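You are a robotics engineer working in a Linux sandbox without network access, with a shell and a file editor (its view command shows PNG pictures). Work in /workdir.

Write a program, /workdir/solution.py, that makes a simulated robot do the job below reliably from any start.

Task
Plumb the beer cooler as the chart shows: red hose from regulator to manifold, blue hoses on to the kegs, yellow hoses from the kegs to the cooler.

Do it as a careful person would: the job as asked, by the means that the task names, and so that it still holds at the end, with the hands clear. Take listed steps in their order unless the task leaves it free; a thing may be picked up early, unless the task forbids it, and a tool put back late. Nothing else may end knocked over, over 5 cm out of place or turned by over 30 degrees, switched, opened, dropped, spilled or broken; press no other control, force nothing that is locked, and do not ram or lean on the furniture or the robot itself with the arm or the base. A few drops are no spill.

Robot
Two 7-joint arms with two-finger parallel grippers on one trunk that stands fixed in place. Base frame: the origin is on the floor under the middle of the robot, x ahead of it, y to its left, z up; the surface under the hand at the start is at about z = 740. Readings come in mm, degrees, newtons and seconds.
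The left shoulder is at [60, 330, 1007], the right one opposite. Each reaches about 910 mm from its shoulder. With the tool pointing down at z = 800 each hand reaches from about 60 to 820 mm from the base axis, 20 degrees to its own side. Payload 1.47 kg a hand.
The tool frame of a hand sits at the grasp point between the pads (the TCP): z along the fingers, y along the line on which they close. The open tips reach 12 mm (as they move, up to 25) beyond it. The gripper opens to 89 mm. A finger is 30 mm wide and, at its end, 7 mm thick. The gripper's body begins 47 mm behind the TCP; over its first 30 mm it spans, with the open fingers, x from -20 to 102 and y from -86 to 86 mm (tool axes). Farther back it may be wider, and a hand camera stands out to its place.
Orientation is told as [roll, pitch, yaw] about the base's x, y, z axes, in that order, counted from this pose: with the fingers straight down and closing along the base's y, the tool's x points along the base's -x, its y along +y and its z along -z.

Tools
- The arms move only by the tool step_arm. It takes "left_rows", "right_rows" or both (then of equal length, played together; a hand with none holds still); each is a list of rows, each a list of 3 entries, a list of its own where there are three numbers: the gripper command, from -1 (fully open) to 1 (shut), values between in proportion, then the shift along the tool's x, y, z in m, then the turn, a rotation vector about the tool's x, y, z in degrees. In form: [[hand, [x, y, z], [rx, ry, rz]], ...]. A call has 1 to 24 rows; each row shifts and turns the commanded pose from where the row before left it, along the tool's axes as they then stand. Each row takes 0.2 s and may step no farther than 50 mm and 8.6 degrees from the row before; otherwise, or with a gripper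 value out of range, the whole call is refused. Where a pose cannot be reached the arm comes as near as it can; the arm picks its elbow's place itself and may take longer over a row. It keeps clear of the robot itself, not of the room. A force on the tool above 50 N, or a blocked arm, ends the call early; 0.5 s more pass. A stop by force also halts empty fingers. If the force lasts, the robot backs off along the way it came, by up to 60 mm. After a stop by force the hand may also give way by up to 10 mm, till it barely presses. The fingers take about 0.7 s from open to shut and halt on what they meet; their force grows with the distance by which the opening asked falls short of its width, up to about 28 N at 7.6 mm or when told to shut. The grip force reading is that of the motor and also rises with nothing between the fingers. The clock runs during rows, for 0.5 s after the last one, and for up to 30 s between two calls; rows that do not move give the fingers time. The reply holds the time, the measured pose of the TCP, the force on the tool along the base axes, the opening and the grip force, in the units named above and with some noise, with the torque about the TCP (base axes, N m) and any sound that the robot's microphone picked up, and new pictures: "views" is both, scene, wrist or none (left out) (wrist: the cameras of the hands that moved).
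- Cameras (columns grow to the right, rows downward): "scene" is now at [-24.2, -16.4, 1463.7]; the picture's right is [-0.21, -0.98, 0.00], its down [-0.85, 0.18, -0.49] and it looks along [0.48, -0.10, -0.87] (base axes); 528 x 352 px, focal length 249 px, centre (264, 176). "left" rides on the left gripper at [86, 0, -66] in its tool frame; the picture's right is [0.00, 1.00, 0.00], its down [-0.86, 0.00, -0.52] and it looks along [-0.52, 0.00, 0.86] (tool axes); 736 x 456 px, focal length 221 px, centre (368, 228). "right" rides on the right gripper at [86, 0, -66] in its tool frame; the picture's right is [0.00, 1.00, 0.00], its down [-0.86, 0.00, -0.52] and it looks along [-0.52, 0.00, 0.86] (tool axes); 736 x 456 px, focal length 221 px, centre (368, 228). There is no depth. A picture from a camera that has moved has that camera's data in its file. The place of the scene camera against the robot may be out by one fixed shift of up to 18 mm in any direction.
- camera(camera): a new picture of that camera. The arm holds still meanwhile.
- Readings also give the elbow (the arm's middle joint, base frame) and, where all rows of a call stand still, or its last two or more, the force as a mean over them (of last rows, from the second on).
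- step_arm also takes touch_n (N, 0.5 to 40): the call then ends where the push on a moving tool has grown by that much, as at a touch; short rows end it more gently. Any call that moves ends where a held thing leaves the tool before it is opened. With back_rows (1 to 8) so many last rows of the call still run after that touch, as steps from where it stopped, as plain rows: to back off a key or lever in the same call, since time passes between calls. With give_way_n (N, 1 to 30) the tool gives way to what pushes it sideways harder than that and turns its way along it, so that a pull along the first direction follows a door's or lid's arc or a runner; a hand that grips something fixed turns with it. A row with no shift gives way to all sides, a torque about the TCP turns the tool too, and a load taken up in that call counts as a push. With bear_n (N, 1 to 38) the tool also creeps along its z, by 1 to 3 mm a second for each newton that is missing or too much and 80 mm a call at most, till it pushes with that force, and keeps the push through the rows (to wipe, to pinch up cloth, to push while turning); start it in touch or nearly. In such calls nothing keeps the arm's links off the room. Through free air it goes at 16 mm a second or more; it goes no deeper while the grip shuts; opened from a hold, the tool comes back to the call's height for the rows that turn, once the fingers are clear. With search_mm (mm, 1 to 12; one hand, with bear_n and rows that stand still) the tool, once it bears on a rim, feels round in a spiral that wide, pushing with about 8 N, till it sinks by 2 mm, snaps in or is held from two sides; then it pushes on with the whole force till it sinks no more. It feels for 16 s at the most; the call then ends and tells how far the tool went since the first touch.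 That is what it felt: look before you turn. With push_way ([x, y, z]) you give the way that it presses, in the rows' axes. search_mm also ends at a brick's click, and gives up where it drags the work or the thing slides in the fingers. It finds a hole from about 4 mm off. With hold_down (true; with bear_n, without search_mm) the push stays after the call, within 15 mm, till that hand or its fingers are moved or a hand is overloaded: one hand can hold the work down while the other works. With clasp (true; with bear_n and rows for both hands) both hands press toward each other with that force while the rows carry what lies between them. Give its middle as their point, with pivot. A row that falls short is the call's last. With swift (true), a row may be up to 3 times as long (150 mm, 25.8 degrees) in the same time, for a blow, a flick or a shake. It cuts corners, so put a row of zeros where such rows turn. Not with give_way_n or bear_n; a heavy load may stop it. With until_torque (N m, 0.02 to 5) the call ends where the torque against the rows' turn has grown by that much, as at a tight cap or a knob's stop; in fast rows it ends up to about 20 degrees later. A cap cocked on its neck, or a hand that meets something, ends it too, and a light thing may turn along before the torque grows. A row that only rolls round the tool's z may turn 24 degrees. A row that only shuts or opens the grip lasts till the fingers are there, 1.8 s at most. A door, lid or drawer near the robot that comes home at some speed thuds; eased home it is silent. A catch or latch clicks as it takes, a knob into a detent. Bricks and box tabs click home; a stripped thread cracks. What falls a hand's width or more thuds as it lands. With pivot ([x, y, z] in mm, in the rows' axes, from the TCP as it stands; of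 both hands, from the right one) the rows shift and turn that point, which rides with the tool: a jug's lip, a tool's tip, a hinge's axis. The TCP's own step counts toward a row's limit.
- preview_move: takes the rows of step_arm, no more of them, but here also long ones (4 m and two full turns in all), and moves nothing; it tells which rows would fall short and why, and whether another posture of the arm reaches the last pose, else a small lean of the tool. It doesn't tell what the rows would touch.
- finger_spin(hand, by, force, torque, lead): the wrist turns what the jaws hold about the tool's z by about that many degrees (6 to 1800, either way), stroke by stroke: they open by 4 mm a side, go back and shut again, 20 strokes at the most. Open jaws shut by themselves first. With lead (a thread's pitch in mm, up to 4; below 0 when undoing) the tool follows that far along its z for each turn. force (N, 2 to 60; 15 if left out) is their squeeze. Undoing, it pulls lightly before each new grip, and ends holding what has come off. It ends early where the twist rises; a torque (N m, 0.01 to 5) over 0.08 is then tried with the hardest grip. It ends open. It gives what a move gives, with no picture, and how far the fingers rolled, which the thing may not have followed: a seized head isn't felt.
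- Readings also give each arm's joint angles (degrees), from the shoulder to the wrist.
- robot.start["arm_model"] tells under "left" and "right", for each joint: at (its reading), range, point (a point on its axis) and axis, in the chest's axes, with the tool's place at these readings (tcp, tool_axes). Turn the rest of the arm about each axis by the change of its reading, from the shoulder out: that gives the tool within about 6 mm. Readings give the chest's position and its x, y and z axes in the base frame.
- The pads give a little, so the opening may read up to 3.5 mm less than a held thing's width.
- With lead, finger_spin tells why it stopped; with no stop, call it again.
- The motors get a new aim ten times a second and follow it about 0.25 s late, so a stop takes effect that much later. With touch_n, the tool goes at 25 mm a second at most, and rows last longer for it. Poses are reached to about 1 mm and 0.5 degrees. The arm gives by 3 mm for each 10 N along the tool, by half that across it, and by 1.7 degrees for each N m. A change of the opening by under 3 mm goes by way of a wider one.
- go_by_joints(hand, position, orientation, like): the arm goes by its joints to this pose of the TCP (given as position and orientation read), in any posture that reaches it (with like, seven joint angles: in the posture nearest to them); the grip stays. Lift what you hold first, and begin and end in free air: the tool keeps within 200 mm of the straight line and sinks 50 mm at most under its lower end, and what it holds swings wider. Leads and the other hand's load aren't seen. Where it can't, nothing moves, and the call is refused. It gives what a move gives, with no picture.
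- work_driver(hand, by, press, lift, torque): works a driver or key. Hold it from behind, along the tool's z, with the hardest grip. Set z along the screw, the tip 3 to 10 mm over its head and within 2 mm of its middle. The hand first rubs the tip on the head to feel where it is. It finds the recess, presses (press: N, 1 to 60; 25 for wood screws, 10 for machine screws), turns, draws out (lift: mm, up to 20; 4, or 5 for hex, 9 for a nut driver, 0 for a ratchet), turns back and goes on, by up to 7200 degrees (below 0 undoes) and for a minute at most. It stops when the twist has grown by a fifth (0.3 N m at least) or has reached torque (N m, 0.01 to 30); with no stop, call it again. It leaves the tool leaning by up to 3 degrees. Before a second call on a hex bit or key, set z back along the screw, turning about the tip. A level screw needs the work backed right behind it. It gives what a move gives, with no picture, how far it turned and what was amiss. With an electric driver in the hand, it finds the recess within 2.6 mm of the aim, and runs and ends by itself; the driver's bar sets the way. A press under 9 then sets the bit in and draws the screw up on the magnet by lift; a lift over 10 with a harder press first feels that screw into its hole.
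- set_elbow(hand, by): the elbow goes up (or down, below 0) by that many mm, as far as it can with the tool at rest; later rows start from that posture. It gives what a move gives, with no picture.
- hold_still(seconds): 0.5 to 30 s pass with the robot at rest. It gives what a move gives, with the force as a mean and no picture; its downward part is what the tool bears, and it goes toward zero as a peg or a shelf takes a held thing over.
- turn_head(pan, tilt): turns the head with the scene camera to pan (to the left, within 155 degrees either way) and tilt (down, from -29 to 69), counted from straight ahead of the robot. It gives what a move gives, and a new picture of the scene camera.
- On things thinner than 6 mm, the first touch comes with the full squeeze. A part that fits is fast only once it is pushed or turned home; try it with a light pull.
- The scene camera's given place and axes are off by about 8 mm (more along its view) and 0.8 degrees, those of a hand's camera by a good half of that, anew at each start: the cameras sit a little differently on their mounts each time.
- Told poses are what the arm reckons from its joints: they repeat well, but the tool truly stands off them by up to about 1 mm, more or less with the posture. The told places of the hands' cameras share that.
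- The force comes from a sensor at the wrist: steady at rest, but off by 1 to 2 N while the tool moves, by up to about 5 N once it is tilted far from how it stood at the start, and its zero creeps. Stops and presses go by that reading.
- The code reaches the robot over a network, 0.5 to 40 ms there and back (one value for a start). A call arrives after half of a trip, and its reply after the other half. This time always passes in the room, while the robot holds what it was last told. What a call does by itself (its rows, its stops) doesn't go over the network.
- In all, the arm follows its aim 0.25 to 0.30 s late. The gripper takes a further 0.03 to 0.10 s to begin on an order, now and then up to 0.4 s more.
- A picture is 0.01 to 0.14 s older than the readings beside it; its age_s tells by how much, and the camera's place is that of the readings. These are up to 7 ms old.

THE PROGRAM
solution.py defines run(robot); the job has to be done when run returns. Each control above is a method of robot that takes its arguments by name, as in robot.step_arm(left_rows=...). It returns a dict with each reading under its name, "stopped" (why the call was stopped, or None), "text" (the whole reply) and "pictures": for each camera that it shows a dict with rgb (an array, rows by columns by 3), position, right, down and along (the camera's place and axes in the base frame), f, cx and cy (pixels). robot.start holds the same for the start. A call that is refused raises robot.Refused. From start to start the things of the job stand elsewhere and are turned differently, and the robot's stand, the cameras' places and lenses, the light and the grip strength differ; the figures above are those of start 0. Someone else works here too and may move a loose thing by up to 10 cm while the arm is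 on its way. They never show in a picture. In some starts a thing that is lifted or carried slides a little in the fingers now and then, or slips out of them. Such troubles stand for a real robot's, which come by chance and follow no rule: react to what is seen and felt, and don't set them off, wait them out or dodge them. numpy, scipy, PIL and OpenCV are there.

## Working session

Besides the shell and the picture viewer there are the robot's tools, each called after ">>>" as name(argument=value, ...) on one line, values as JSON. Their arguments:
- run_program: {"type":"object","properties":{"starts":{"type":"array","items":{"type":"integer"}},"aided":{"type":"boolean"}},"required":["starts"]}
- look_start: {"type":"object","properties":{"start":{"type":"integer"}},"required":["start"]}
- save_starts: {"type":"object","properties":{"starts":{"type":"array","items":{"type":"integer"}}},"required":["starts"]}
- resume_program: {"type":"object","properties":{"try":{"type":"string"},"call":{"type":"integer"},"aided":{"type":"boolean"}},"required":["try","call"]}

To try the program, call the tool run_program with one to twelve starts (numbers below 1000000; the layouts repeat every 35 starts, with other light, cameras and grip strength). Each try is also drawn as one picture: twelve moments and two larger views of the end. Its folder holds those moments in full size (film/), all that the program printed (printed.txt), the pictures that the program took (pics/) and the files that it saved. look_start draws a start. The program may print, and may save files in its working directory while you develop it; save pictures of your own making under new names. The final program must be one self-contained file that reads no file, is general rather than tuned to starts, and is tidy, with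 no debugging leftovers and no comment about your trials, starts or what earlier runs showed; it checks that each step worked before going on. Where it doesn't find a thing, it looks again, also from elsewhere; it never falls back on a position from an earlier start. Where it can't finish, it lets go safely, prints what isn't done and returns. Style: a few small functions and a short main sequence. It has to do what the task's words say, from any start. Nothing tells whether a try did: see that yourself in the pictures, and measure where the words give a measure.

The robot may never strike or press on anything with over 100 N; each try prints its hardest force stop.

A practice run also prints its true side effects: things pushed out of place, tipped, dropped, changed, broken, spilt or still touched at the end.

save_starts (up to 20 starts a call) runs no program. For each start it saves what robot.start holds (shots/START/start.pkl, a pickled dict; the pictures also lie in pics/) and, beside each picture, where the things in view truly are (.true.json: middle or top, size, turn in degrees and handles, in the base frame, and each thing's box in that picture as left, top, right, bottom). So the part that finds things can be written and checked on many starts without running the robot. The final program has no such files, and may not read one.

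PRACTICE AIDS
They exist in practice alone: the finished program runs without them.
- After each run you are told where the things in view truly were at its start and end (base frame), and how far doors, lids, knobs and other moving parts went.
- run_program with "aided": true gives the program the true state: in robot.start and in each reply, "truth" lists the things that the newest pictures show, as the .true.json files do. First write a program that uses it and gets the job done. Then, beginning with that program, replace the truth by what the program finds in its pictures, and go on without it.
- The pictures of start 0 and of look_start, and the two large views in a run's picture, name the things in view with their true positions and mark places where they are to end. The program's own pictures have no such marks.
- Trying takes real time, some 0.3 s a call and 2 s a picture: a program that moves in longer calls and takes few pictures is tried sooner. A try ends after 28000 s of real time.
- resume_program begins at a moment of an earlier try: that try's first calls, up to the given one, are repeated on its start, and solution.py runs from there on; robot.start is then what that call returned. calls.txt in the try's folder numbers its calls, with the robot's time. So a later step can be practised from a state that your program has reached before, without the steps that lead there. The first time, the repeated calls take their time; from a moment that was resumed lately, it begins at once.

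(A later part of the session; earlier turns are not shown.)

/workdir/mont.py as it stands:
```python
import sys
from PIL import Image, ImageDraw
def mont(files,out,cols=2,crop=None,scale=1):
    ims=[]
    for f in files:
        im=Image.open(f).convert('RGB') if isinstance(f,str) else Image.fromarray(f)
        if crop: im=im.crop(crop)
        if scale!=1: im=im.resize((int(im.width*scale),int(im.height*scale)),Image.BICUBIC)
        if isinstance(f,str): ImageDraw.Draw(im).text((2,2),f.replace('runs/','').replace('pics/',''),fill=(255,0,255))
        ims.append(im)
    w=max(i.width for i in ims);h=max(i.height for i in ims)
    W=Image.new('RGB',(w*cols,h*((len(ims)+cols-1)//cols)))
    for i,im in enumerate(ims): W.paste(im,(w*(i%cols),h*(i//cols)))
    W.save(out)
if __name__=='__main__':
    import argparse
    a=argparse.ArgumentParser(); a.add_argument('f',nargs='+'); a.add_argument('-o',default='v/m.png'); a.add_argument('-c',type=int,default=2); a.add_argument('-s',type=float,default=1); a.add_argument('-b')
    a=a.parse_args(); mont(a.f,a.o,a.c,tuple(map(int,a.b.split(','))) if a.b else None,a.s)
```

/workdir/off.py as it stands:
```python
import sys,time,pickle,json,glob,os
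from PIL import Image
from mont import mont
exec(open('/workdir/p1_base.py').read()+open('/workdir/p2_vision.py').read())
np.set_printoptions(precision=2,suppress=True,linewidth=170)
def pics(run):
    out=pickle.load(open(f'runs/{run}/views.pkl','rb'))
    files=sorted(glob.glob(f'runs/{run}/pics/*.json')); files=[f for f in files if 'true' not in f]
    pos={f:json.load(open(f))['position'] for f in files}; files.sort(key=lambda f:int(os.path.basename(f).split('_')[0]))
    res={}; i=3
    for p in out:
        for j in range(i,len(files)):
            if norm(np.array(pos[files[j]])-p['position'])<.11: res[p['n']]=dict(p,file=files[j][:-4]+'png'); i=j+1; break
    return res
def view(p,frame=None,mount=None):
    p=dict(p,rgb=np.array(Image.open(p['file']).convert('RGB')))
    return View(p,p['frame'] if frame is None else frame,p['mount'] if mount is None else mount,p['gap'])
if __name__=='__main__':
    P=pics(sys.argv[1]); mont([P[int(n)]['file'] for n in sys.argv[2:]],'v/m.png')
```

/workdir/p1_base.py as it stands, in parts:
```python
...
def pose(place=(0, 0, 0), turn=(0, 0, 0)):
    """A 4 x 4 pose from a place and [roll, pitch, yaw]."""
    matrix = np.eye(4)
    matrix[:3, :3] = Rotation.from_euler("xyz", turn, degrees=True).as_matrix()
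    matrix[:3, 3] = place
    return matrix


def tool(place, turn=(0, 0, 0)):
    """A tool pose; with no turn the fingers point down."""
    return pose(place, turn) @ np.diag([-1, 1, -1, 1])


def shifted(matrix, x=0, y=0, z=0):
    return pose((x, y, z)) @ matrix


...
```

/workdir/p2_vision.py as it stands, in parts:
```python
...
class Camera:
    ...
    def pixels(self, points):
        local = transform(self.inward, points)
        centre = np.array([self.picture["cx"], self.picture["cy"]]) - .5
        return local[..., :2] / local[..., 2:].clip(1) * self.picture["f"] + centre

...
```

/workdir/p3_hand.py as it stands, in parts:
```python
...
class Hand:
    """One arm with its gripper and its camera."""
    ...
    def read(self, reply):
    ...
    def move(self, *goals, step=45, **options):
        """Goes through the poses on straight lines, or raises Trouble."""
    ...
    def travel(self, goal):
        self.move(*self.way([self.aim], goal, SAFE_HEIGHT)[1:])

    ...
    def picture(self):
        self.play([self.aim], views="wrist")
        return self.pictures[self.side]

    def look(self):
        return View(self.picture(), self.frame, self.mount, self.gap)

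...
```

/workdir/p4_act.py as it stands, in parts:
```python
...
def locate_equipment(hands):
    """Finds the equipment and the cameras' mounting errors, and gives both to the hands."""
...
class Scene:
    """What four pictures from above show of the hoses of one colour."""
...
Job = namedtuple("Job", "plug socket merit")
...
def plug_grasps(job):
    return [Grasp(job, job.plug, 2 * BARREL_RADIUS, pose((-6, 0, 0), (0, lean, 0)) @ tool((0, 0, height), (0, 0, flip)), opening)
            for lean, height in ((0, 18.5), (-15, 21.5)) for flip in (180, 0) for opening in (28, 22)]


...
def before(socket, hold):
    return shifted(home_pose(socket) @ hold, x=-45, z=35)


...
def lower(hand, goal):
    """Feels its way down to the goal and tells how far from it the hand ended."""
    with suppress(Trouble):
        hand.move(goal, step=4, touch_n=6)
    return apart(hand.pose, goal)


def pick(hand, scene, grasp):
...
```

```bash
cd /workdir; cat > story.py <<'E'
from off import *
import re
def top(v,x0=-400,x1=100,y0=-560,y1=520,s=.5,z=5):
    g=np.mgrid[x1:x0:-1/s,y1:y0:-1/s]; pts=np.stack([g[0],g[1],0*g[0]+z],-1)
    return cv2.remap(v.picture['rgb'],v.pixels(pts).astype(np.float32),None,cv2.INTER_LINEAR)
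if __name__=='__main__':
    run=sys.argv[1]; P=pics(run); L=open(f'runs/{run}/log.txt').read().split('SURVEY')[1:]
    sel=[int(a) for a in sys.argv[2:]] or range(len(L)); ims=[]; s=.55 if len(sel)>9 else .75 if len(sel)>4 else 1.1
    for k in sel:
        t=L[k]; ns=[int(n) for n in re.findall(r'V(\d+)',t.split('\n')[0])]
        if not sys.argv[2:] and k and '\n==' not in L[k-1] and '\n==' not in t and t.split()[0]==L[k-1].split()[0]: continue
        y1=80 if 'yellow' in t[:10] else 440
        im=top(view(P[ns[0]]),y1=y1,y0=y1-660,s=s).copy(); px=lambda x,y:(int((y1-y)*s),int((100-x)*s))
        m=re.search(r'\n== (\w+) \w+ (.*?) (INSERT|DRAG) <(\S+) (\S+)',t); lab=f'{k} #{ns[0]}'
        if m: cv2.circle(im,px(float(m[4]),float(m[5])),int(20*s),(0,255,0),1); lab+=f' {m[1][0]} {m[2]} {m[3]}'
        cv2.putText(im,lab,(2,12),0,.42,(255,0,255),1); m=re.search(r'TROUBLE \w+ (.*)',t)
        if m: cv2.putText(im,m[1][:40],(2,im.shape[0]-5),0,.42,(255,255,0),1)
        ims.append(im)
    mont(ims,'v/m.png',4 if s<.6 else 3 if s<1 else 2)
E
python3 story.py 009_start0
```

```text
(no output)
```

View /workdir/v/m.png

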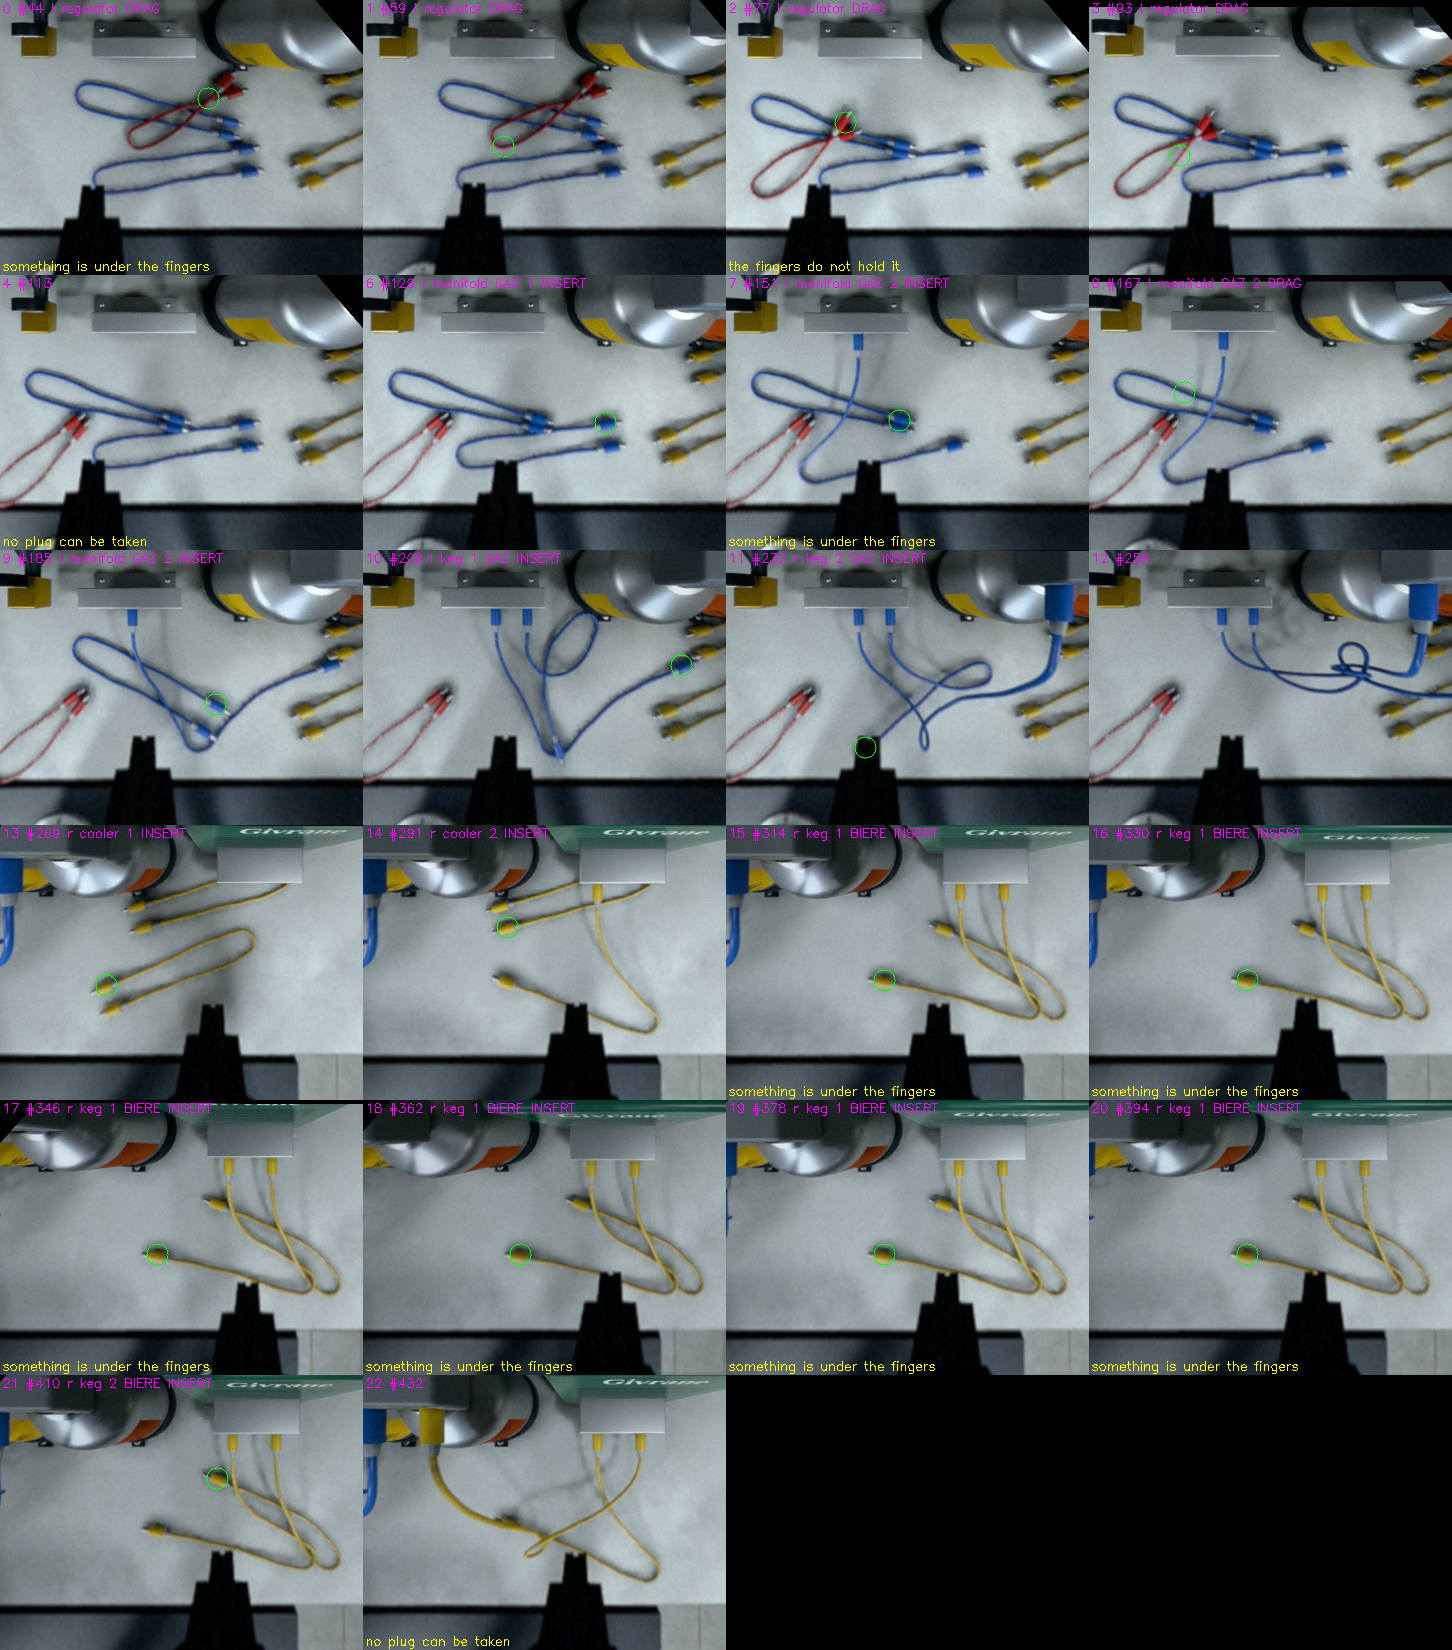

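```bash
cd /workdir && cat > seg.py <<'E'
import sys
L=open(f'/workdir/runs/{sys.argv[1]}/log.txt').read().split('SURVEY')[1:]
for k in sys.argv[2:]:
    brief=k.endswith('b'); n=0
    for l in ('SURVEY '+k+L[int(k.rstrip('b'))]).split('\n'):
        if l.startswith('  option'):
            n+=1
            if n>3: continue
        if 'preview' in l and 'fall short' in l:
            n+=1
            if n>40: continue
        if brief and l.startswith('   #') and 'STOP' not in l and 'short' not in l.lower(): continue
        if l.startswith('   #') and ('views' in l and 'gap 0' in l or ' 25' in l[20:50] and '180' in l.replace('179','180') and 'STOP' not in l): continue
        print(l.replace('the force on the tool changed by as much as was asked','touch').replace('stopped in ','').replace('; the commanded pose now lie','')[:210])
E
python3 seg.py 009_start0 15 21 22b 4b | head -90
```

```text
SURVEY 15 yellow [V314 V316 V318 V320]
 plug yellow <-89.0 -315.7 8.0|0.0 0.0 68.9> mis 0.09 err [-1.91, -0.32, 0.18]
 plug yellow <-182.1 -207.4 8.0|0.0 0.0 78.5> mis 0.10 err [-0.99, -0.71, 0.18]
 plug yellow <-15.5 -409.3 48.9|0.0 2.5 -0.4> mis 0.11 err [-2.34, -0.99, -1.01]
 plug yellow <-15.5 -341.0 48.8|-0.0 2.5 0.2> mis 0.12 err [-2.2, -0.62, -1.07]
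 costs {(0, 1):51 (0, 2):40 (0, 3):169 (1, 0):61 (1, 2):16 (1, 3):147 (2, 0):193 (2, 1):193 (2, 3):299 (3, 0):20 (3, 1):35 (3, 2):69} [[0 3] [1 2]]
  option keg 1 BIERE <-183.3 -213.3 26.5|0.0 0.0 -101.5> 28 20.00 20.00 8.88
  option keg 1 BIERE <-183.3 -213.3 26.5|0.0 0.0 -101.5> 22 20.00 20.00 8.12
  option keg 1 BIERE <-183.3 -213.3 26.5|0.0 0.0 78.5> 28 20.00 20.00 9.88
   #321 preview right every row is in reach
plan cpu 1.8
== right yellow keg 1 BIERE INSERT <-182.1 -207.4 8.0|0.0 0.0 78.5> 16.00 <-6.0 0.0 18.5|0.0 0.0 0.0> 28 merit 0
   #322 t600 R 18 <-181.0 -199.2 97.0|0.1 0.0 78.4> F [-0.5, 0.5, 0.5] gap 0.0 J [-49, 73, 75]
close [0.06] [0.06] moved <0.5 0.1 -0.0|-0.0 0.1 -0.9>
   #324 t603 R 2 touch_n <-183.5 -213.3 52.6|0.2 0.1 77.5> F [-0.5, 0.4, 0.3] gap 0.0 J [-49, 82, 73]
   #325 t604 R 1 <-183.5 -212.4 52.6|0.2 0.1 77.5> F [-0.6, 0.7, 0.0] gap 28.1 J [-49, 82, 73]
   #326 t606 R 7 touch_n <-183.1 -212.1 45.2|0.2 0.1 77.5> F [-0.9, 0.7, 0.4] gap 28.1 J [-50, 84, 73] SHORT
   #327 t606 R 1 <-183.1 -212.1 45.3|0.2 0.1 77.5> F [-0.7, 0.8, 0.3] gap 31.9 J [-50, 84, 73]
   #328 t608 R 3 <-183.5 -212.5 85.7|0.1 0.1 77.5> F [-0.7, 0.1, 0.1] gap 31.9 J [-49, 74, 74]
!! TROUBLE yellow something is under the fingers
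 holds cooler 1 <-0.7 0.3 -0.0|0.0 0.2 0.6> [0.14]
 holds cooler 2 <-0.7 0.2 -0.0|0.0 0.3 0.4> [0.14]

SURVEY 21 yellow [V410 V412 V414 V416]
 plug yellow <-181.7 -207.5 8.0|0.0 0.0 79.0> mis 0.10 err [-0.62, -0.72, 0.18]
 plug yellow <-88.7 -315.8 8.0|0.0 0.0 68.6> mis 0.10 err [-1.54, -0.43, 0.18]
 plug yellow <-15.0 -408.5 50.1|0.0 0.9 0.9> mis 0.13 err [-1.82, -0.06, 0.3]
 plug yellow <-15.0 -340.5 49.8|-0.0 1.7 0.9> mis 0.14 err [-1.64, -0.12, -0.07]
 costs {(0, 1):21 (0, 2):156 (0, 3):25 (1, 0):60 (1, 2):151 (1, 3):17 (2, 0):20 (2, 1):35 (2, 3):66 (3, 0):61 (3, 1):19 (3, 2):152} [[0 2] [1 3]]
  option keg 2 BIERE <-92.9 -326.6 28.8|0.0 15.0 -111.4> 28 20.00 -16.98 2.82
  option keg 2 BIERE <-92.9 -326.6 28.8|0.0 15.0 -111.4> 22 20.00 -16.98 2.07
  option keg 2 BIERE <-92.9 -326.6 28.8|0.0 -15.0 68.6> 28 20.00 -16.98 3.79
   #417 preview right every row is in reach
plan cpu 1.5
== right yellow keg 2 BIERE INSERT <-88.7 -315.8 8.0|0.0 0.0 68.6> 16.00 <-11.6 0.0 20.8|0.0 -15.0 0.0> 28 merit 0
   #418 t764 R 20 <-93.6 -330.8 100.0|0.2 -15.2 68.7> F [-0.7, 0.0, -0.3] gap 0.0 J [-90, 75, 50]
close [0.31] [0.05] moved <1.3 -0.1 -0.0|-0.0 0.7 -1.7>
   #420 t767 R 2 touch_n <-95.1 -332.5 53.7|0.0 -15.1 68.4> F [-0.3, 0.5, -0.1] gap 0.0 J [-92, 84, 47]
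   #421 t768 R 1 <-95.4 -332.4 53.7|0.1 -15.1 68.4> F [-1.7, 1.2, -0.3] gap 27.7 J [-92, 84, 47]
   #422 t770 R 7 touch_n <-92.5 -326.7 28.5|0.0 -15.1 68.4> F [-0.9, 0.9, 0.6] gap 27.7 J [-93, 90, 46]
   #423 t771 R 1 <-92.6 -326.7 28.6|0.0 -15.1 68.4> F [-0.6, 0.6, -0.1] gap 16.0 J [-93, 90, 46]
   #424 t775 R 19 <-43.0 -192.9 243.2|-0.1 -15.0 0.0> F [-1.0, 0.1, -0.8] gap 16.0 J [-75, 58, 148]
   #425 t776 R 1 views <-42.8 -193.0 243.9|-0.1 -15.1 0.0> F [-0.8, -0.4, -1.2] gap 16.0 J [-75, 58, 148]
in hand [0.1] <0.9 0.1 0.3|0.0 0.5 0.1>
   #426 t779 R 1 touch_n <-19.4 -194.2 206.8|0.2 -17.7 -0.1> F [-0.8, 0.1, -0.5] gap 16.0 J [-75, 64, 147]
   #427 t784 R 4 bear_n search_mm <1.5 -193.6 208.1|0.9 -13.8 -0.2> F [-0.2, 0.4, -0.8] gap 16.0 J [-81, 66, 148] HEARD snap STOP row 4 (right hand): it sank and bears again, or is held from two sides; the comm
depth [0.14, 0.42, -0.23]
   #428 t784 R 1 <1.5 -193.7 208.1|0.9 -13.8 -0.2> F [-0.4, 0.2, -0.4] gap 28.5 J [-81, 66, 148]
   #429 t786 R 3 <-7.7 -194.3 246.8|0.9 -13.8 -0.2> F [-0.5, 0.3, -0.5] gap 28.5 J [-81, 61, 148]
   #430 t791 R 24 <-67.2 -305.3 254.9|-0.5 -0.3 172.4> F [-0.6, -0.2, -0.2] gap 0.0 J [-70, 57, -21]
 holds cooler 1 <-1.3 0.1 -0.1|0.0 -0.0 1.1> [0.11]
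 holds keg 2 BIERE <-0.0 0.4 -0.2|-0.0 -1.4 0.5> [0.07]
 holds cooler 2 <-1.3 0.6 -0.1|0.0 -0.3 -0.7> [0.12]

SURVEY 22b yellow [V432 V434 V436 V438]
 plug yellow <14.1 -193.4 187.8|-0.0 -3.1 1.2> mis 0.06 err [-0.19, -0.04, 0.07]
 plug yellow <-15.5 -341.4 47.8|-0.0 2.8 0.8> mis 0.10 err [-2.21, -1.03, -2.12]
 plug yellow <-15.5 -409.0 48.6|0.0 1.7 -1.9> mis 0.11 err [-2.28, -0.73, -1.27]
 plug yellow <-169.1 -187.1 8.0|0.0 0.0 70.6> mis 0.15 err [-0.68, -0.44, 0.18]
 costs {(0, 1):90 (0, 2):330 (0, 3):305 (1, 0):101 (1, 2):127 (1, 3):23 (2, 0):221 (2, 1):335 (2, 3):232 (3, 0):373 (3, 1):174 (3, 2):421} [[0 2] [1 3]]
!! TROUBLE yellow no plug can be taken
 holds cooler 1 <-0.7 0.1 -0.0|0.0 0.3 1.1> [0.13]
 holds keg 2 BIERE <0.0 0.0 -0.1|-0.0 -0.9 0.5> [0.07]
 holds cooler 2 <-0.6 0.6 -0.0|0.0 0.1 -0.6> [0.14]

SURVEY 4b red [V113 V115 V117 V119]
 MISSED [-165.95, 306.26, 7.82]
 MISSED [-180.92, 293.22, 7.82]
 costs {} [[0 1]]
!! TROUBLE red no plug can be taken
```

```bash
cd /workdir && python3 story.py 009_start12; cp v/m.png v/a.png;  python3 story.py 009_start19; cp v/m.png v/b.png
```

```text
(no output)
```

View /workdir/v/a.png

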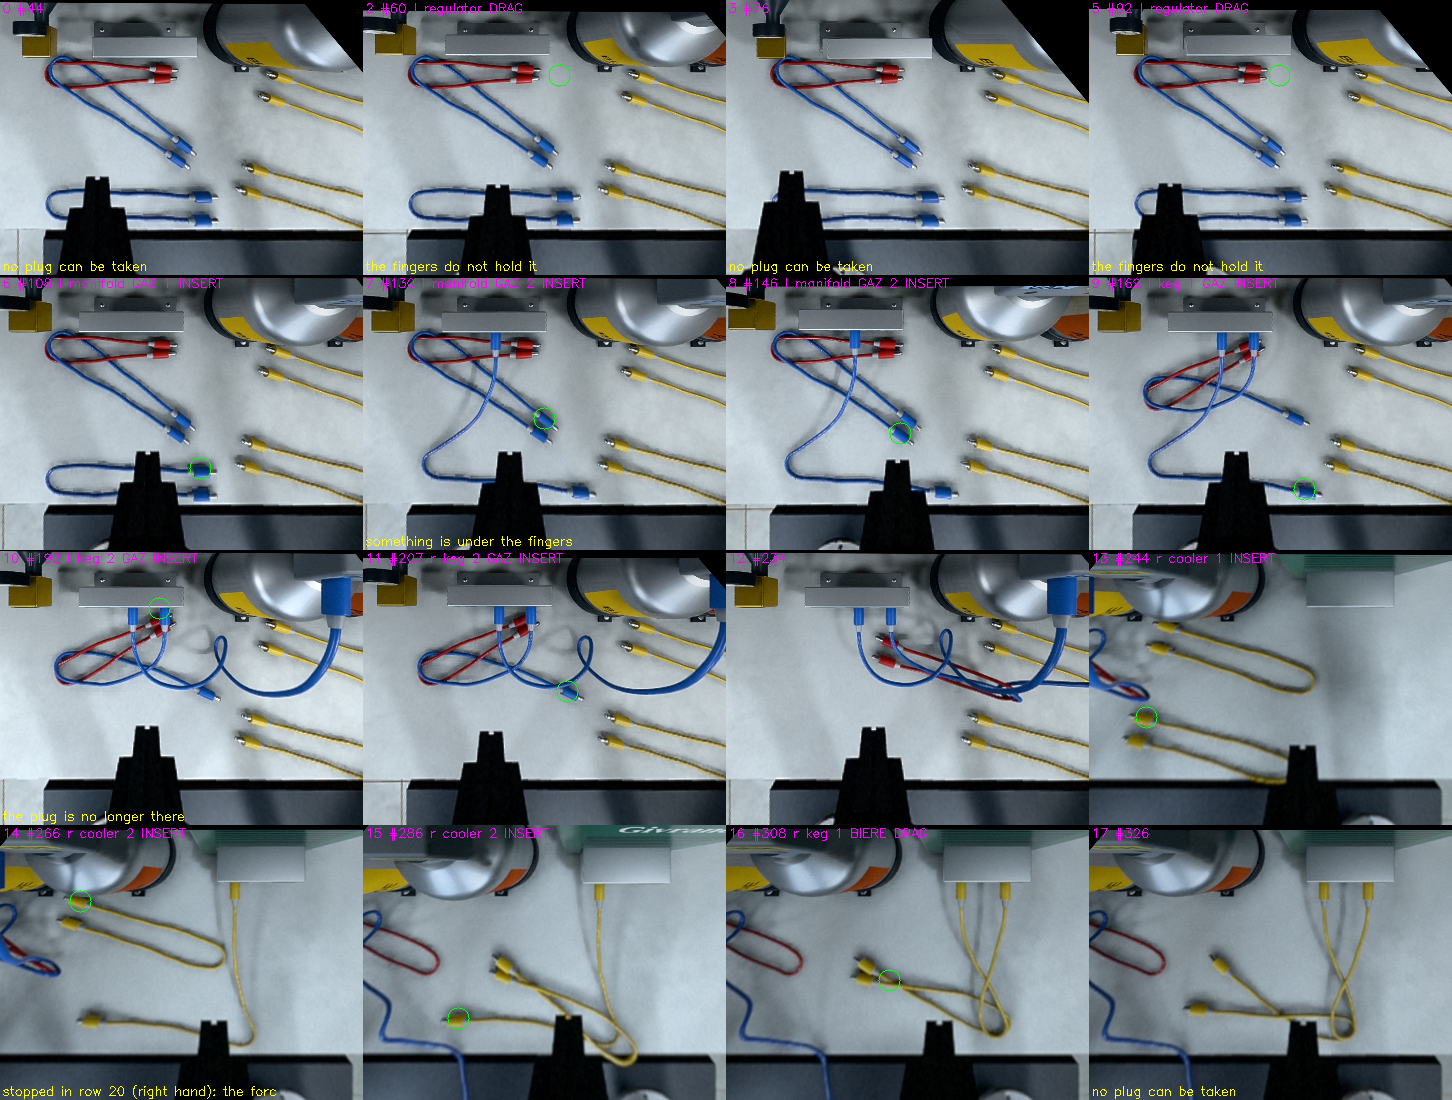

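View /workdir/v/b.png

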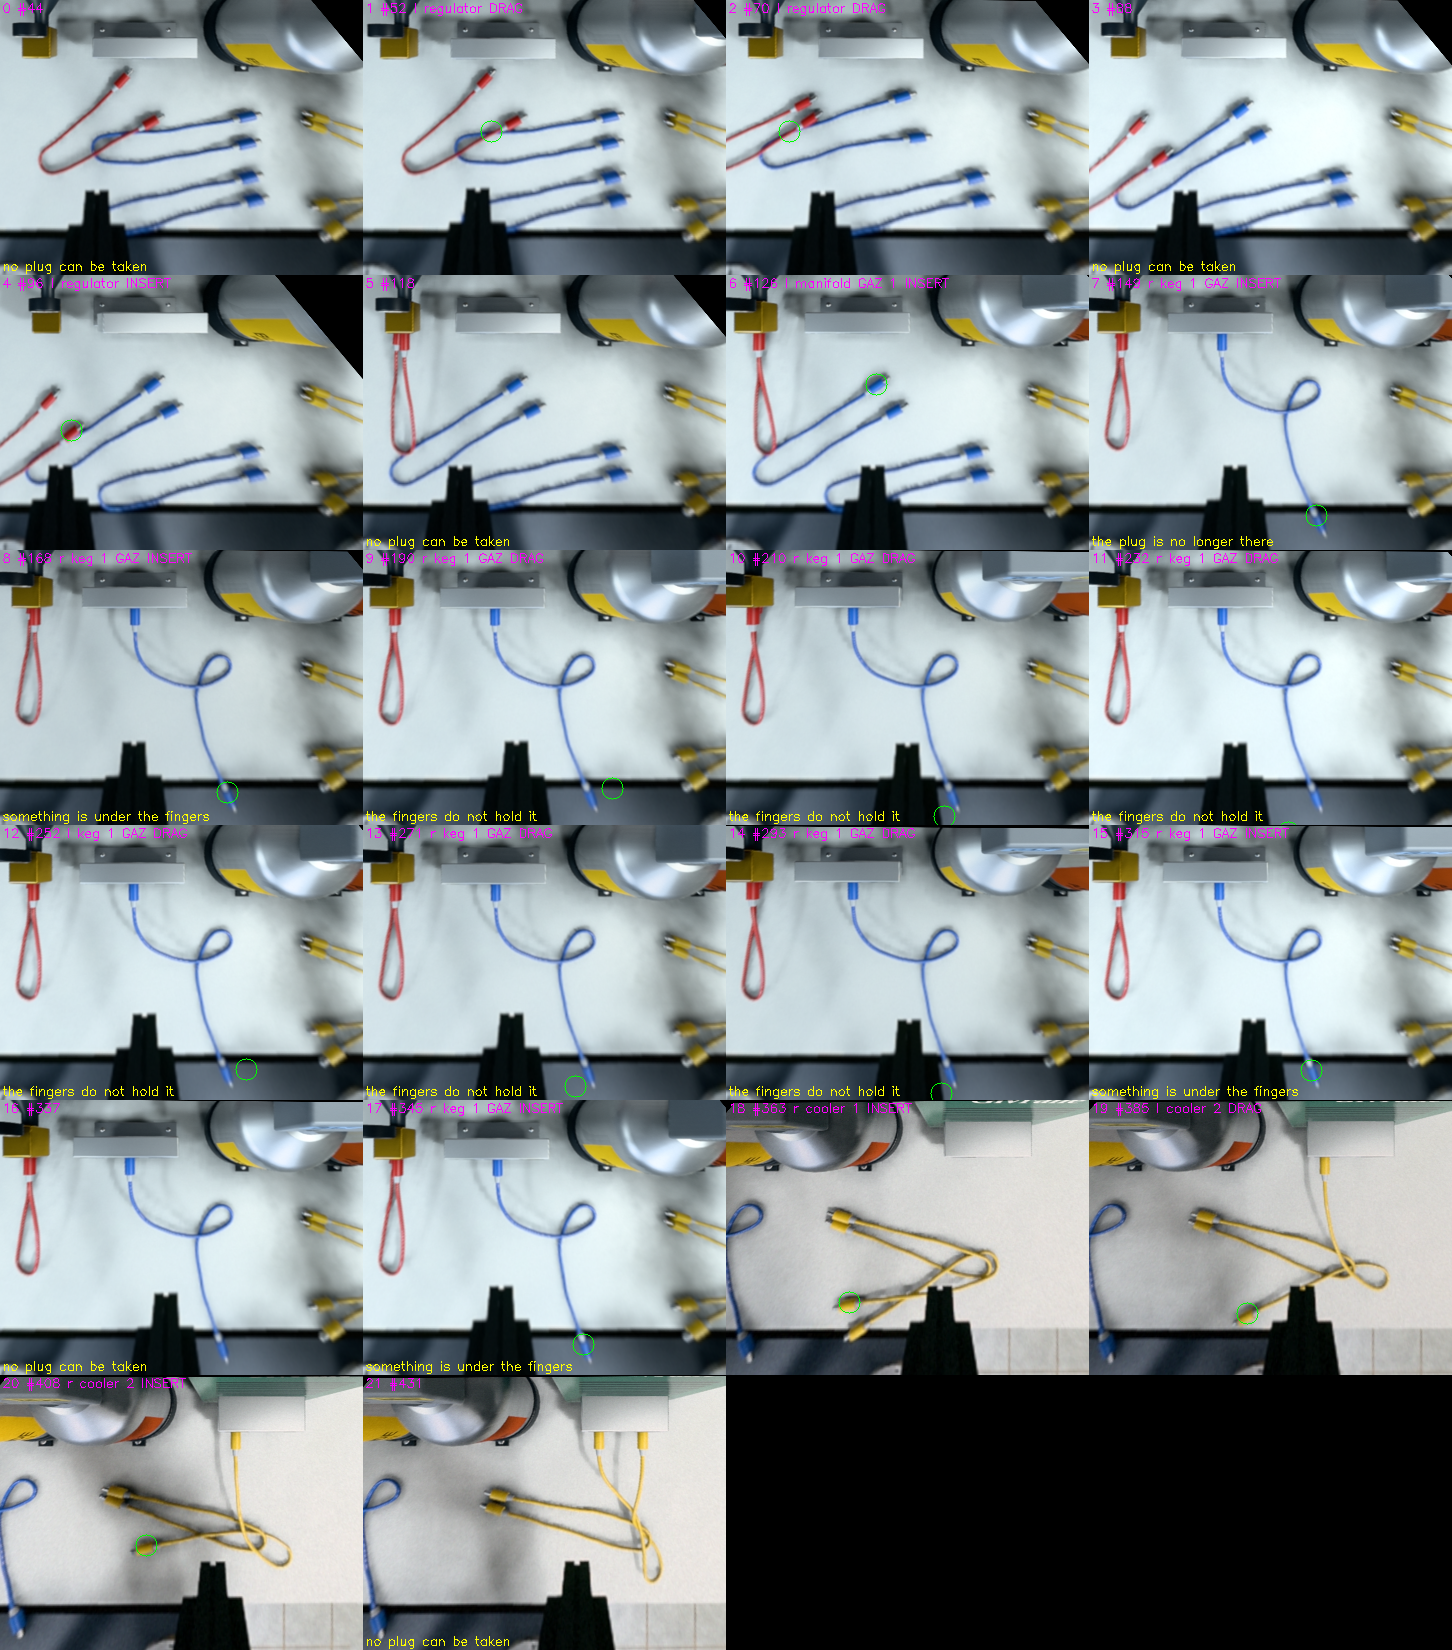

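```bash
cd /workdir
python3 seg.py 009_start19 6 | grep -v option | sed -n 7,16p; python3 seg.py 009_start12 14 | grep -v option | sed -n 7,20p;  grep -B6 -A1 'STOP stopped in row 17' runs/009_start9/log.txt | cut -c1-220
cat > exp.py <<'E'
def run(robot):
    hands = [Hand(robot, "left"), Hand(robot, "right")]; L, R = hands
    locate_equipment(hands)
    scene = Scene(hands, "blue", set(), (0, 0))
    plug = min(scene.loose, key=lambda p: abs(p[0, 3] + 168))
    grasp = plug_grasps(Job(plug, "manifold GAZ 1", 0))[0]
    pick(L, scene, grasp)
    R.travel(tool((-190, -190, 130), (0, -45, 90)))
    R.look(); a = L.aim
    for z in (50, 100, 150, 200, 260):
        L.move(shifted(a, z=z), step=20); R.look()
    L.move(shifted(a, z=150), step=20)
    L.move(L.aim @ pose(turn=(0, -25, 0))); R.look()
    L.move(shifted(a, z=170), step=20)
    L.move(shifted(before("manifold GAZ 1", grasp.hold), z=90), step=20); R.look()
    L.move(before("manifold GAZ 1", grasp.hold), step=20); R.look()
E
cat p1_base.py p2_vision.py p3_hand.py p4_act.py exp.py dev.py > solution.py
```

```text
   #133 preview left every row is in reach
plan cpu 2.3
== left blue manifold GAZ 1 INSERT <-99.3 167.2 8.0|0.0 0.0 -55.4> 16.00 <-6.0 0.0 18.5|0.0 0.0 0.0> 28 merit 2.00
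   #134 t236 L 21 <-94.4 159.7 96.6|-0.2 -0.0 -55.3> F [-0.1, -0.6, -0.8] gap 0.0 J [115, -98, 112]
close [0.07] [0.07] moved <0.5 0.3 -0.0|-0.0 0.1 -0.2>
   #136 t239 L 2 touch_n <-102.4 171.7 53.0|-0.1 -0.1 -55.3> F [-0.6, -0.3, -0.8] gap 0.0 J [117, -93, 110]
   #137 t240 L 1 <-102.4 171.7 52.0|-0.1 -0.1 -55.8> F [-0.3, -0.3, -0.8] gap 27.9 J [117, -92, 110]
   #138 t242 L 7 touch_n <-102.0 171.5 26.4|-0.1 -0.1 -55.8> F [-0.4, -0.6, -0.9] gap 27.9 J [117, -89, 110]
   #139 t243 L 1 <-102.0 171.4 26.4|0.3 0.3 -55.8> F [-0.3, -0.5, -1.2] gap 15.5 J [117, -89, 110]
   #140 t248 L 24 <-114.9 183.1 82.1|0.1 0.0 156.4> F [-0.1, 0.3, -1.0] gap 16.0 J [121, -94, -36]
   #273 preview right every row is in reach
plan cpu 1.7
== right yellow cooler 2 INSERT <-38.8 -66.5 8.0|0.0 0.0 71.8> 16.00 <-6.0 0.0 18.5|0.0 0.0 0.0> 28 merit 2.00
   #274 t506 R 19 <-36.3 -58.4 97.0|0.1 0.2 71.7> F [-0.2, 0.5, -0.1] gap 0.0 J [103, -87, 110]
close [0.06] [0.04] moved <0.7 -0.0 -0.0|-0.0 -0.1 0.2>
   #276 t509 R 2 touch_n <-40.5 -71.5 52.1|0.1 0.2 71.7> F [0.0, 0.4, 0.8] gap 0.0 J [103, -82, 108]
   #277 t510 R 1 <-40.6 -71.6 52.2|0.2 -0.2 72.1> F [-0.7, 0.3, 0.3] gap 28.0 J [103, -83, 107]
   #278 t512 R 7 touch_n <-40.5 -71.3 27.2|0.2 -0.1 72.1> F [-0.4, 0.4, 2.1] gap 28.0 J [103, -80, 106]
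   #279 t513 R 1 <-40.5 -71.4 26.8|0.2 0.0 72.1> F [-0.4, 0.2, 2.3] gap 16.0 J [103, -80, 107]
   #280 t518 R 24 <-104.5 -209.5 205.5|-0.6 -2.6 42.1> F [0.0, -0.3, -0.7] gap 16.0 J [121, -113, 124] HEARD pop, thud STOP row 20 (right hand): the force on the tool passed its limit at 57 N (the readings are 
lay_down
   #281 t521 R 15 <-171.9 -187.6 62.9|0.1 -0.2 71.9> F [0.3, 0.5, -0.4] gap 16.0 J [133, -94, 98]
   #282 t523 R 10 touch_n <-170.5 -186.7 41.1|0.1 -0.2 71.8> F [-0.3, -0.1, 0.6] gap 16.0 J [132, -90, 98] STOP row 9 (right hand): touch; the commanded pose now l
   #283 t524 R 1 <-171.6 -186.7 40.9|0.1 -0.2 71.8> F [-0.4, 0.3, 0.0] gap 28.4 J [132, -90, 98]
 MISSED [-175.79, 175.42, 148.92]
 MISSED [-174.73, -33.58, 148.92]
 MISSED [-171.73, -31.58, 7.92]
 MISSED [-298.81, 225.39, 147.92]
 MISSED [-155.74, -23.57, 7.92]
 costs {(0, 1):73 (1, 0):192} [[0 1] [2 3]]
   #155 t271 L 17 <-205.1 538.2 261.3|2.8 -2.5 176.6> F [7.6, -18.0, -11.1] gap 5.3 J [2, -21, -13] STOP stopped in row 17 (left hand): the force on the tool passed its limit at 60 N (the readings are from after the
!! TROUBLE blue stopped in row 17 (left hand): the force on the tool passed its limit at 60 N (the readings are from after the stop); the commanded pose is now the measured one
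```

>>> run_program(starts=[0], aided=true)

```text
start 0: the program ran to its end; ended at 121 s after 76 calls; force stops 0; side effects: set blue hose b is still touched; picture: runs/010_start0/film.png
truly, at the start (base frame, mm): red hose middle [382.0, 126.0, 748.0]; red hose plug middle [454.0, 31.0, 749.0], turned -87.0 degrees; red hose plug middle [431.0, 16.0, 748.0], turned -159.0 degrees; blue hose middle [401.0, 181.0, 744.0]; blue hose plug middle [356.0, 31.0, 748.0], turned 90.0 degrees; blue hose plug middle [380.0, 24.0, 748.0], turned 147.0 degrees; blue hose middle [285.0, 147.0, 744.0]; blue hose plug middle [289.0, -11.0, 748.0], turned 162.0 degrees; blue hose plug middle [331.0, -5.0, 748.0], turned 46.0 degrees; yellow hose middle [477.0, -326.0, 744.0]; yellow hose plug middle [412.0, -181.0, 748.0], turned 41.0 degrees; yellow hose plug middle [453.0, -170.0, 748.0], turned 141.0 degrees; yellow hose middle [347.0, -265.0, 744.0]; yellow hose plug middle [268.0, -127.0, 748.0], turned 47.0 degrees; yellow hose plug middle [307.0, -111.0, 748.0], turned 146.0 degrees
truly, at the end (base frame, mm): red hose middle [382.0, 126.0, 748.0]; red hose plug middle [455.0, 31.0, 749.0], turned -82.0 degrees; red hose plug middle [432.0, 16.0, 748.0], turned -163.0 degrees; blue hose middle [400.0, 180.0, 744.0]; blue hose plug middle [357.0, 30.0, 748.0], turned 160.0 degrees; blue hose plug middle [380.0, 24.0, 748.0], turned 134.0 degrees; blue hose middle [264.0, 188.0, 765.0]; blue hose plug middle [284.0, 2.0, 748.0], turned -166.0 degrees; blue hose plug middle [443.0, 194.0, 824.0], turned -97.0 degrees; yellow hose middle [477.0, -326.0, 744.0]; yellow hose plug middle [412.0, -181.0, 748.0], turned 41.0 degrees; yellow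 hose plug middle [453.0, -170.0, 748.0], turned 141.0 degrees; yellow hose middle [347.0, -265.0, 744.0]; yellow hose plug middle [268.0, -127.0, 748.0], turned 47.0 degrees; yellow hose plug middle [307.0, -111.0, 748.0], turned 146.0 degrees
```

```bash
cd /workdir && python3 mont.py $(ls runs/010_start0/pics/*right.png | tail -9) -c 3 -b 130,0,610,400 -o v/m.png
```

```text
(no output)
```

View /workdir/v/m.png

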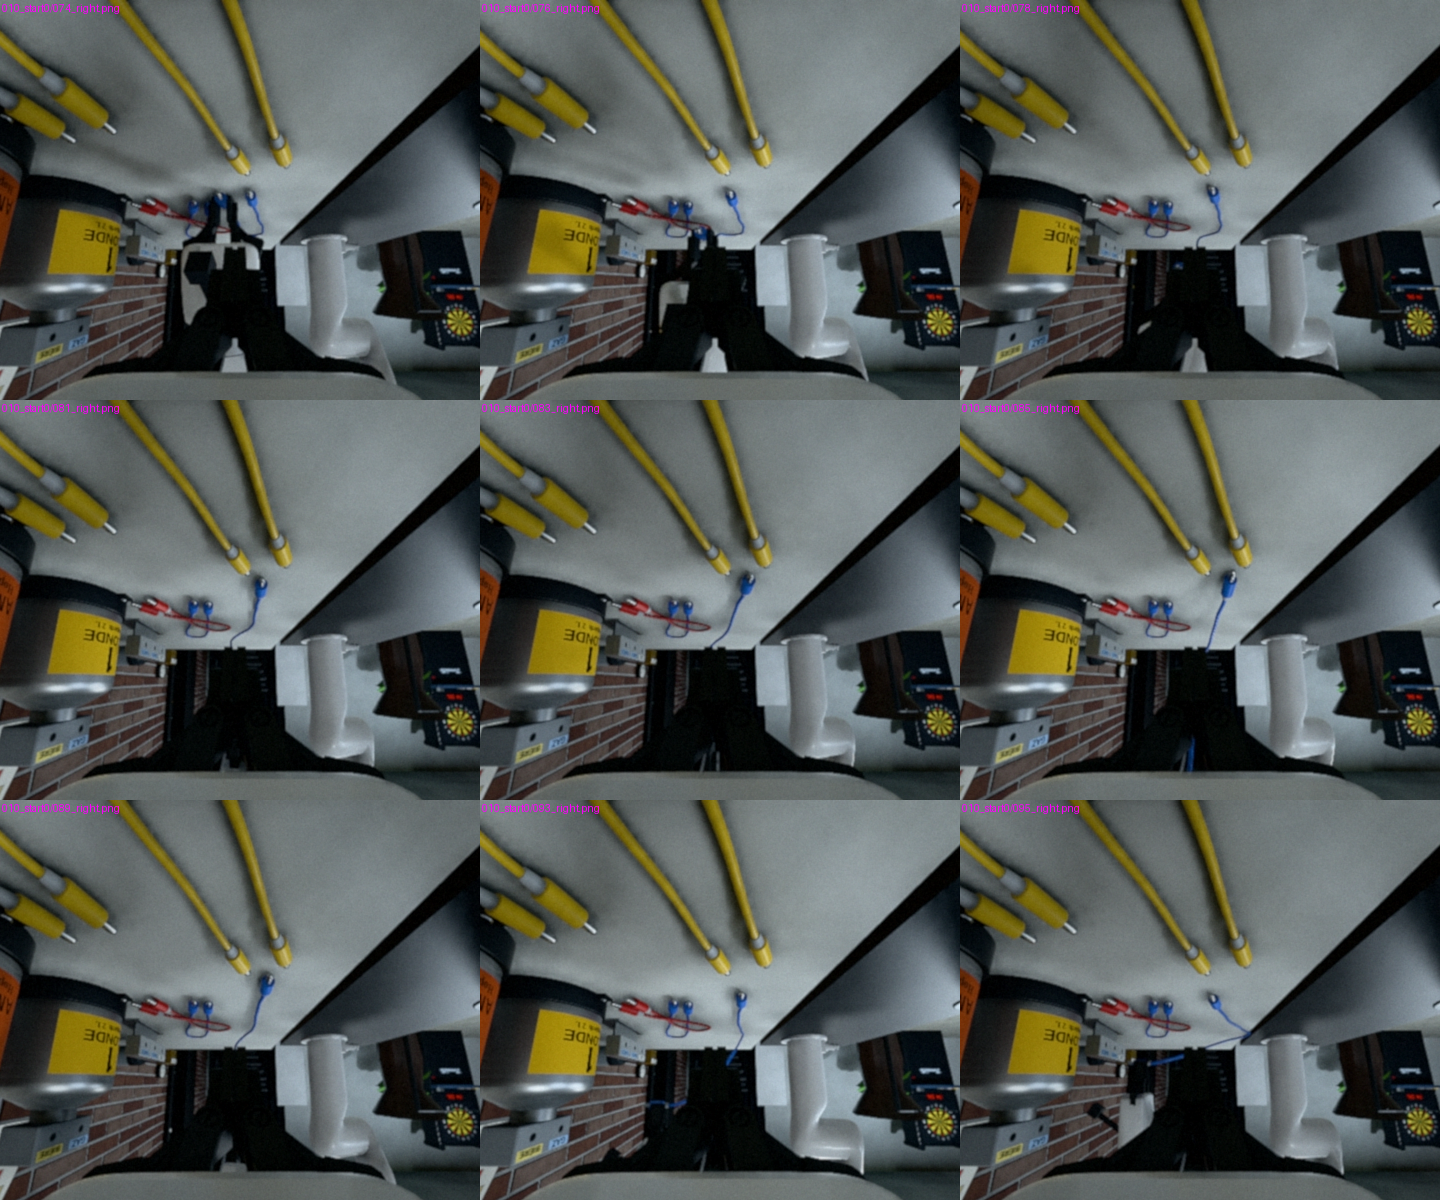

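```bash
cd /workdir
cat > t_tint.py <<'E'
from off import *
ims=[]
for run,n in (('009_start0',113),('009_start19',44),('009_start12',44),('009_start4',46)):
    P=pics(run); v=view(P[n]); t=v.tint
    m=np.stack([t['red']+t['yellow'],t['yellow'],t['blue']],-1).clip(0,1)*(.5+.5*v.known['red'][...,None])+.25*(1-v.known['red'][...,None])
    ims+=[v.picture['rgb'][:300],(m*255).astype(np.uint8)[:300]]
mont(ims,'v/m.png',2)
E
python3 t_tint.py
```

```text
(no output)
```

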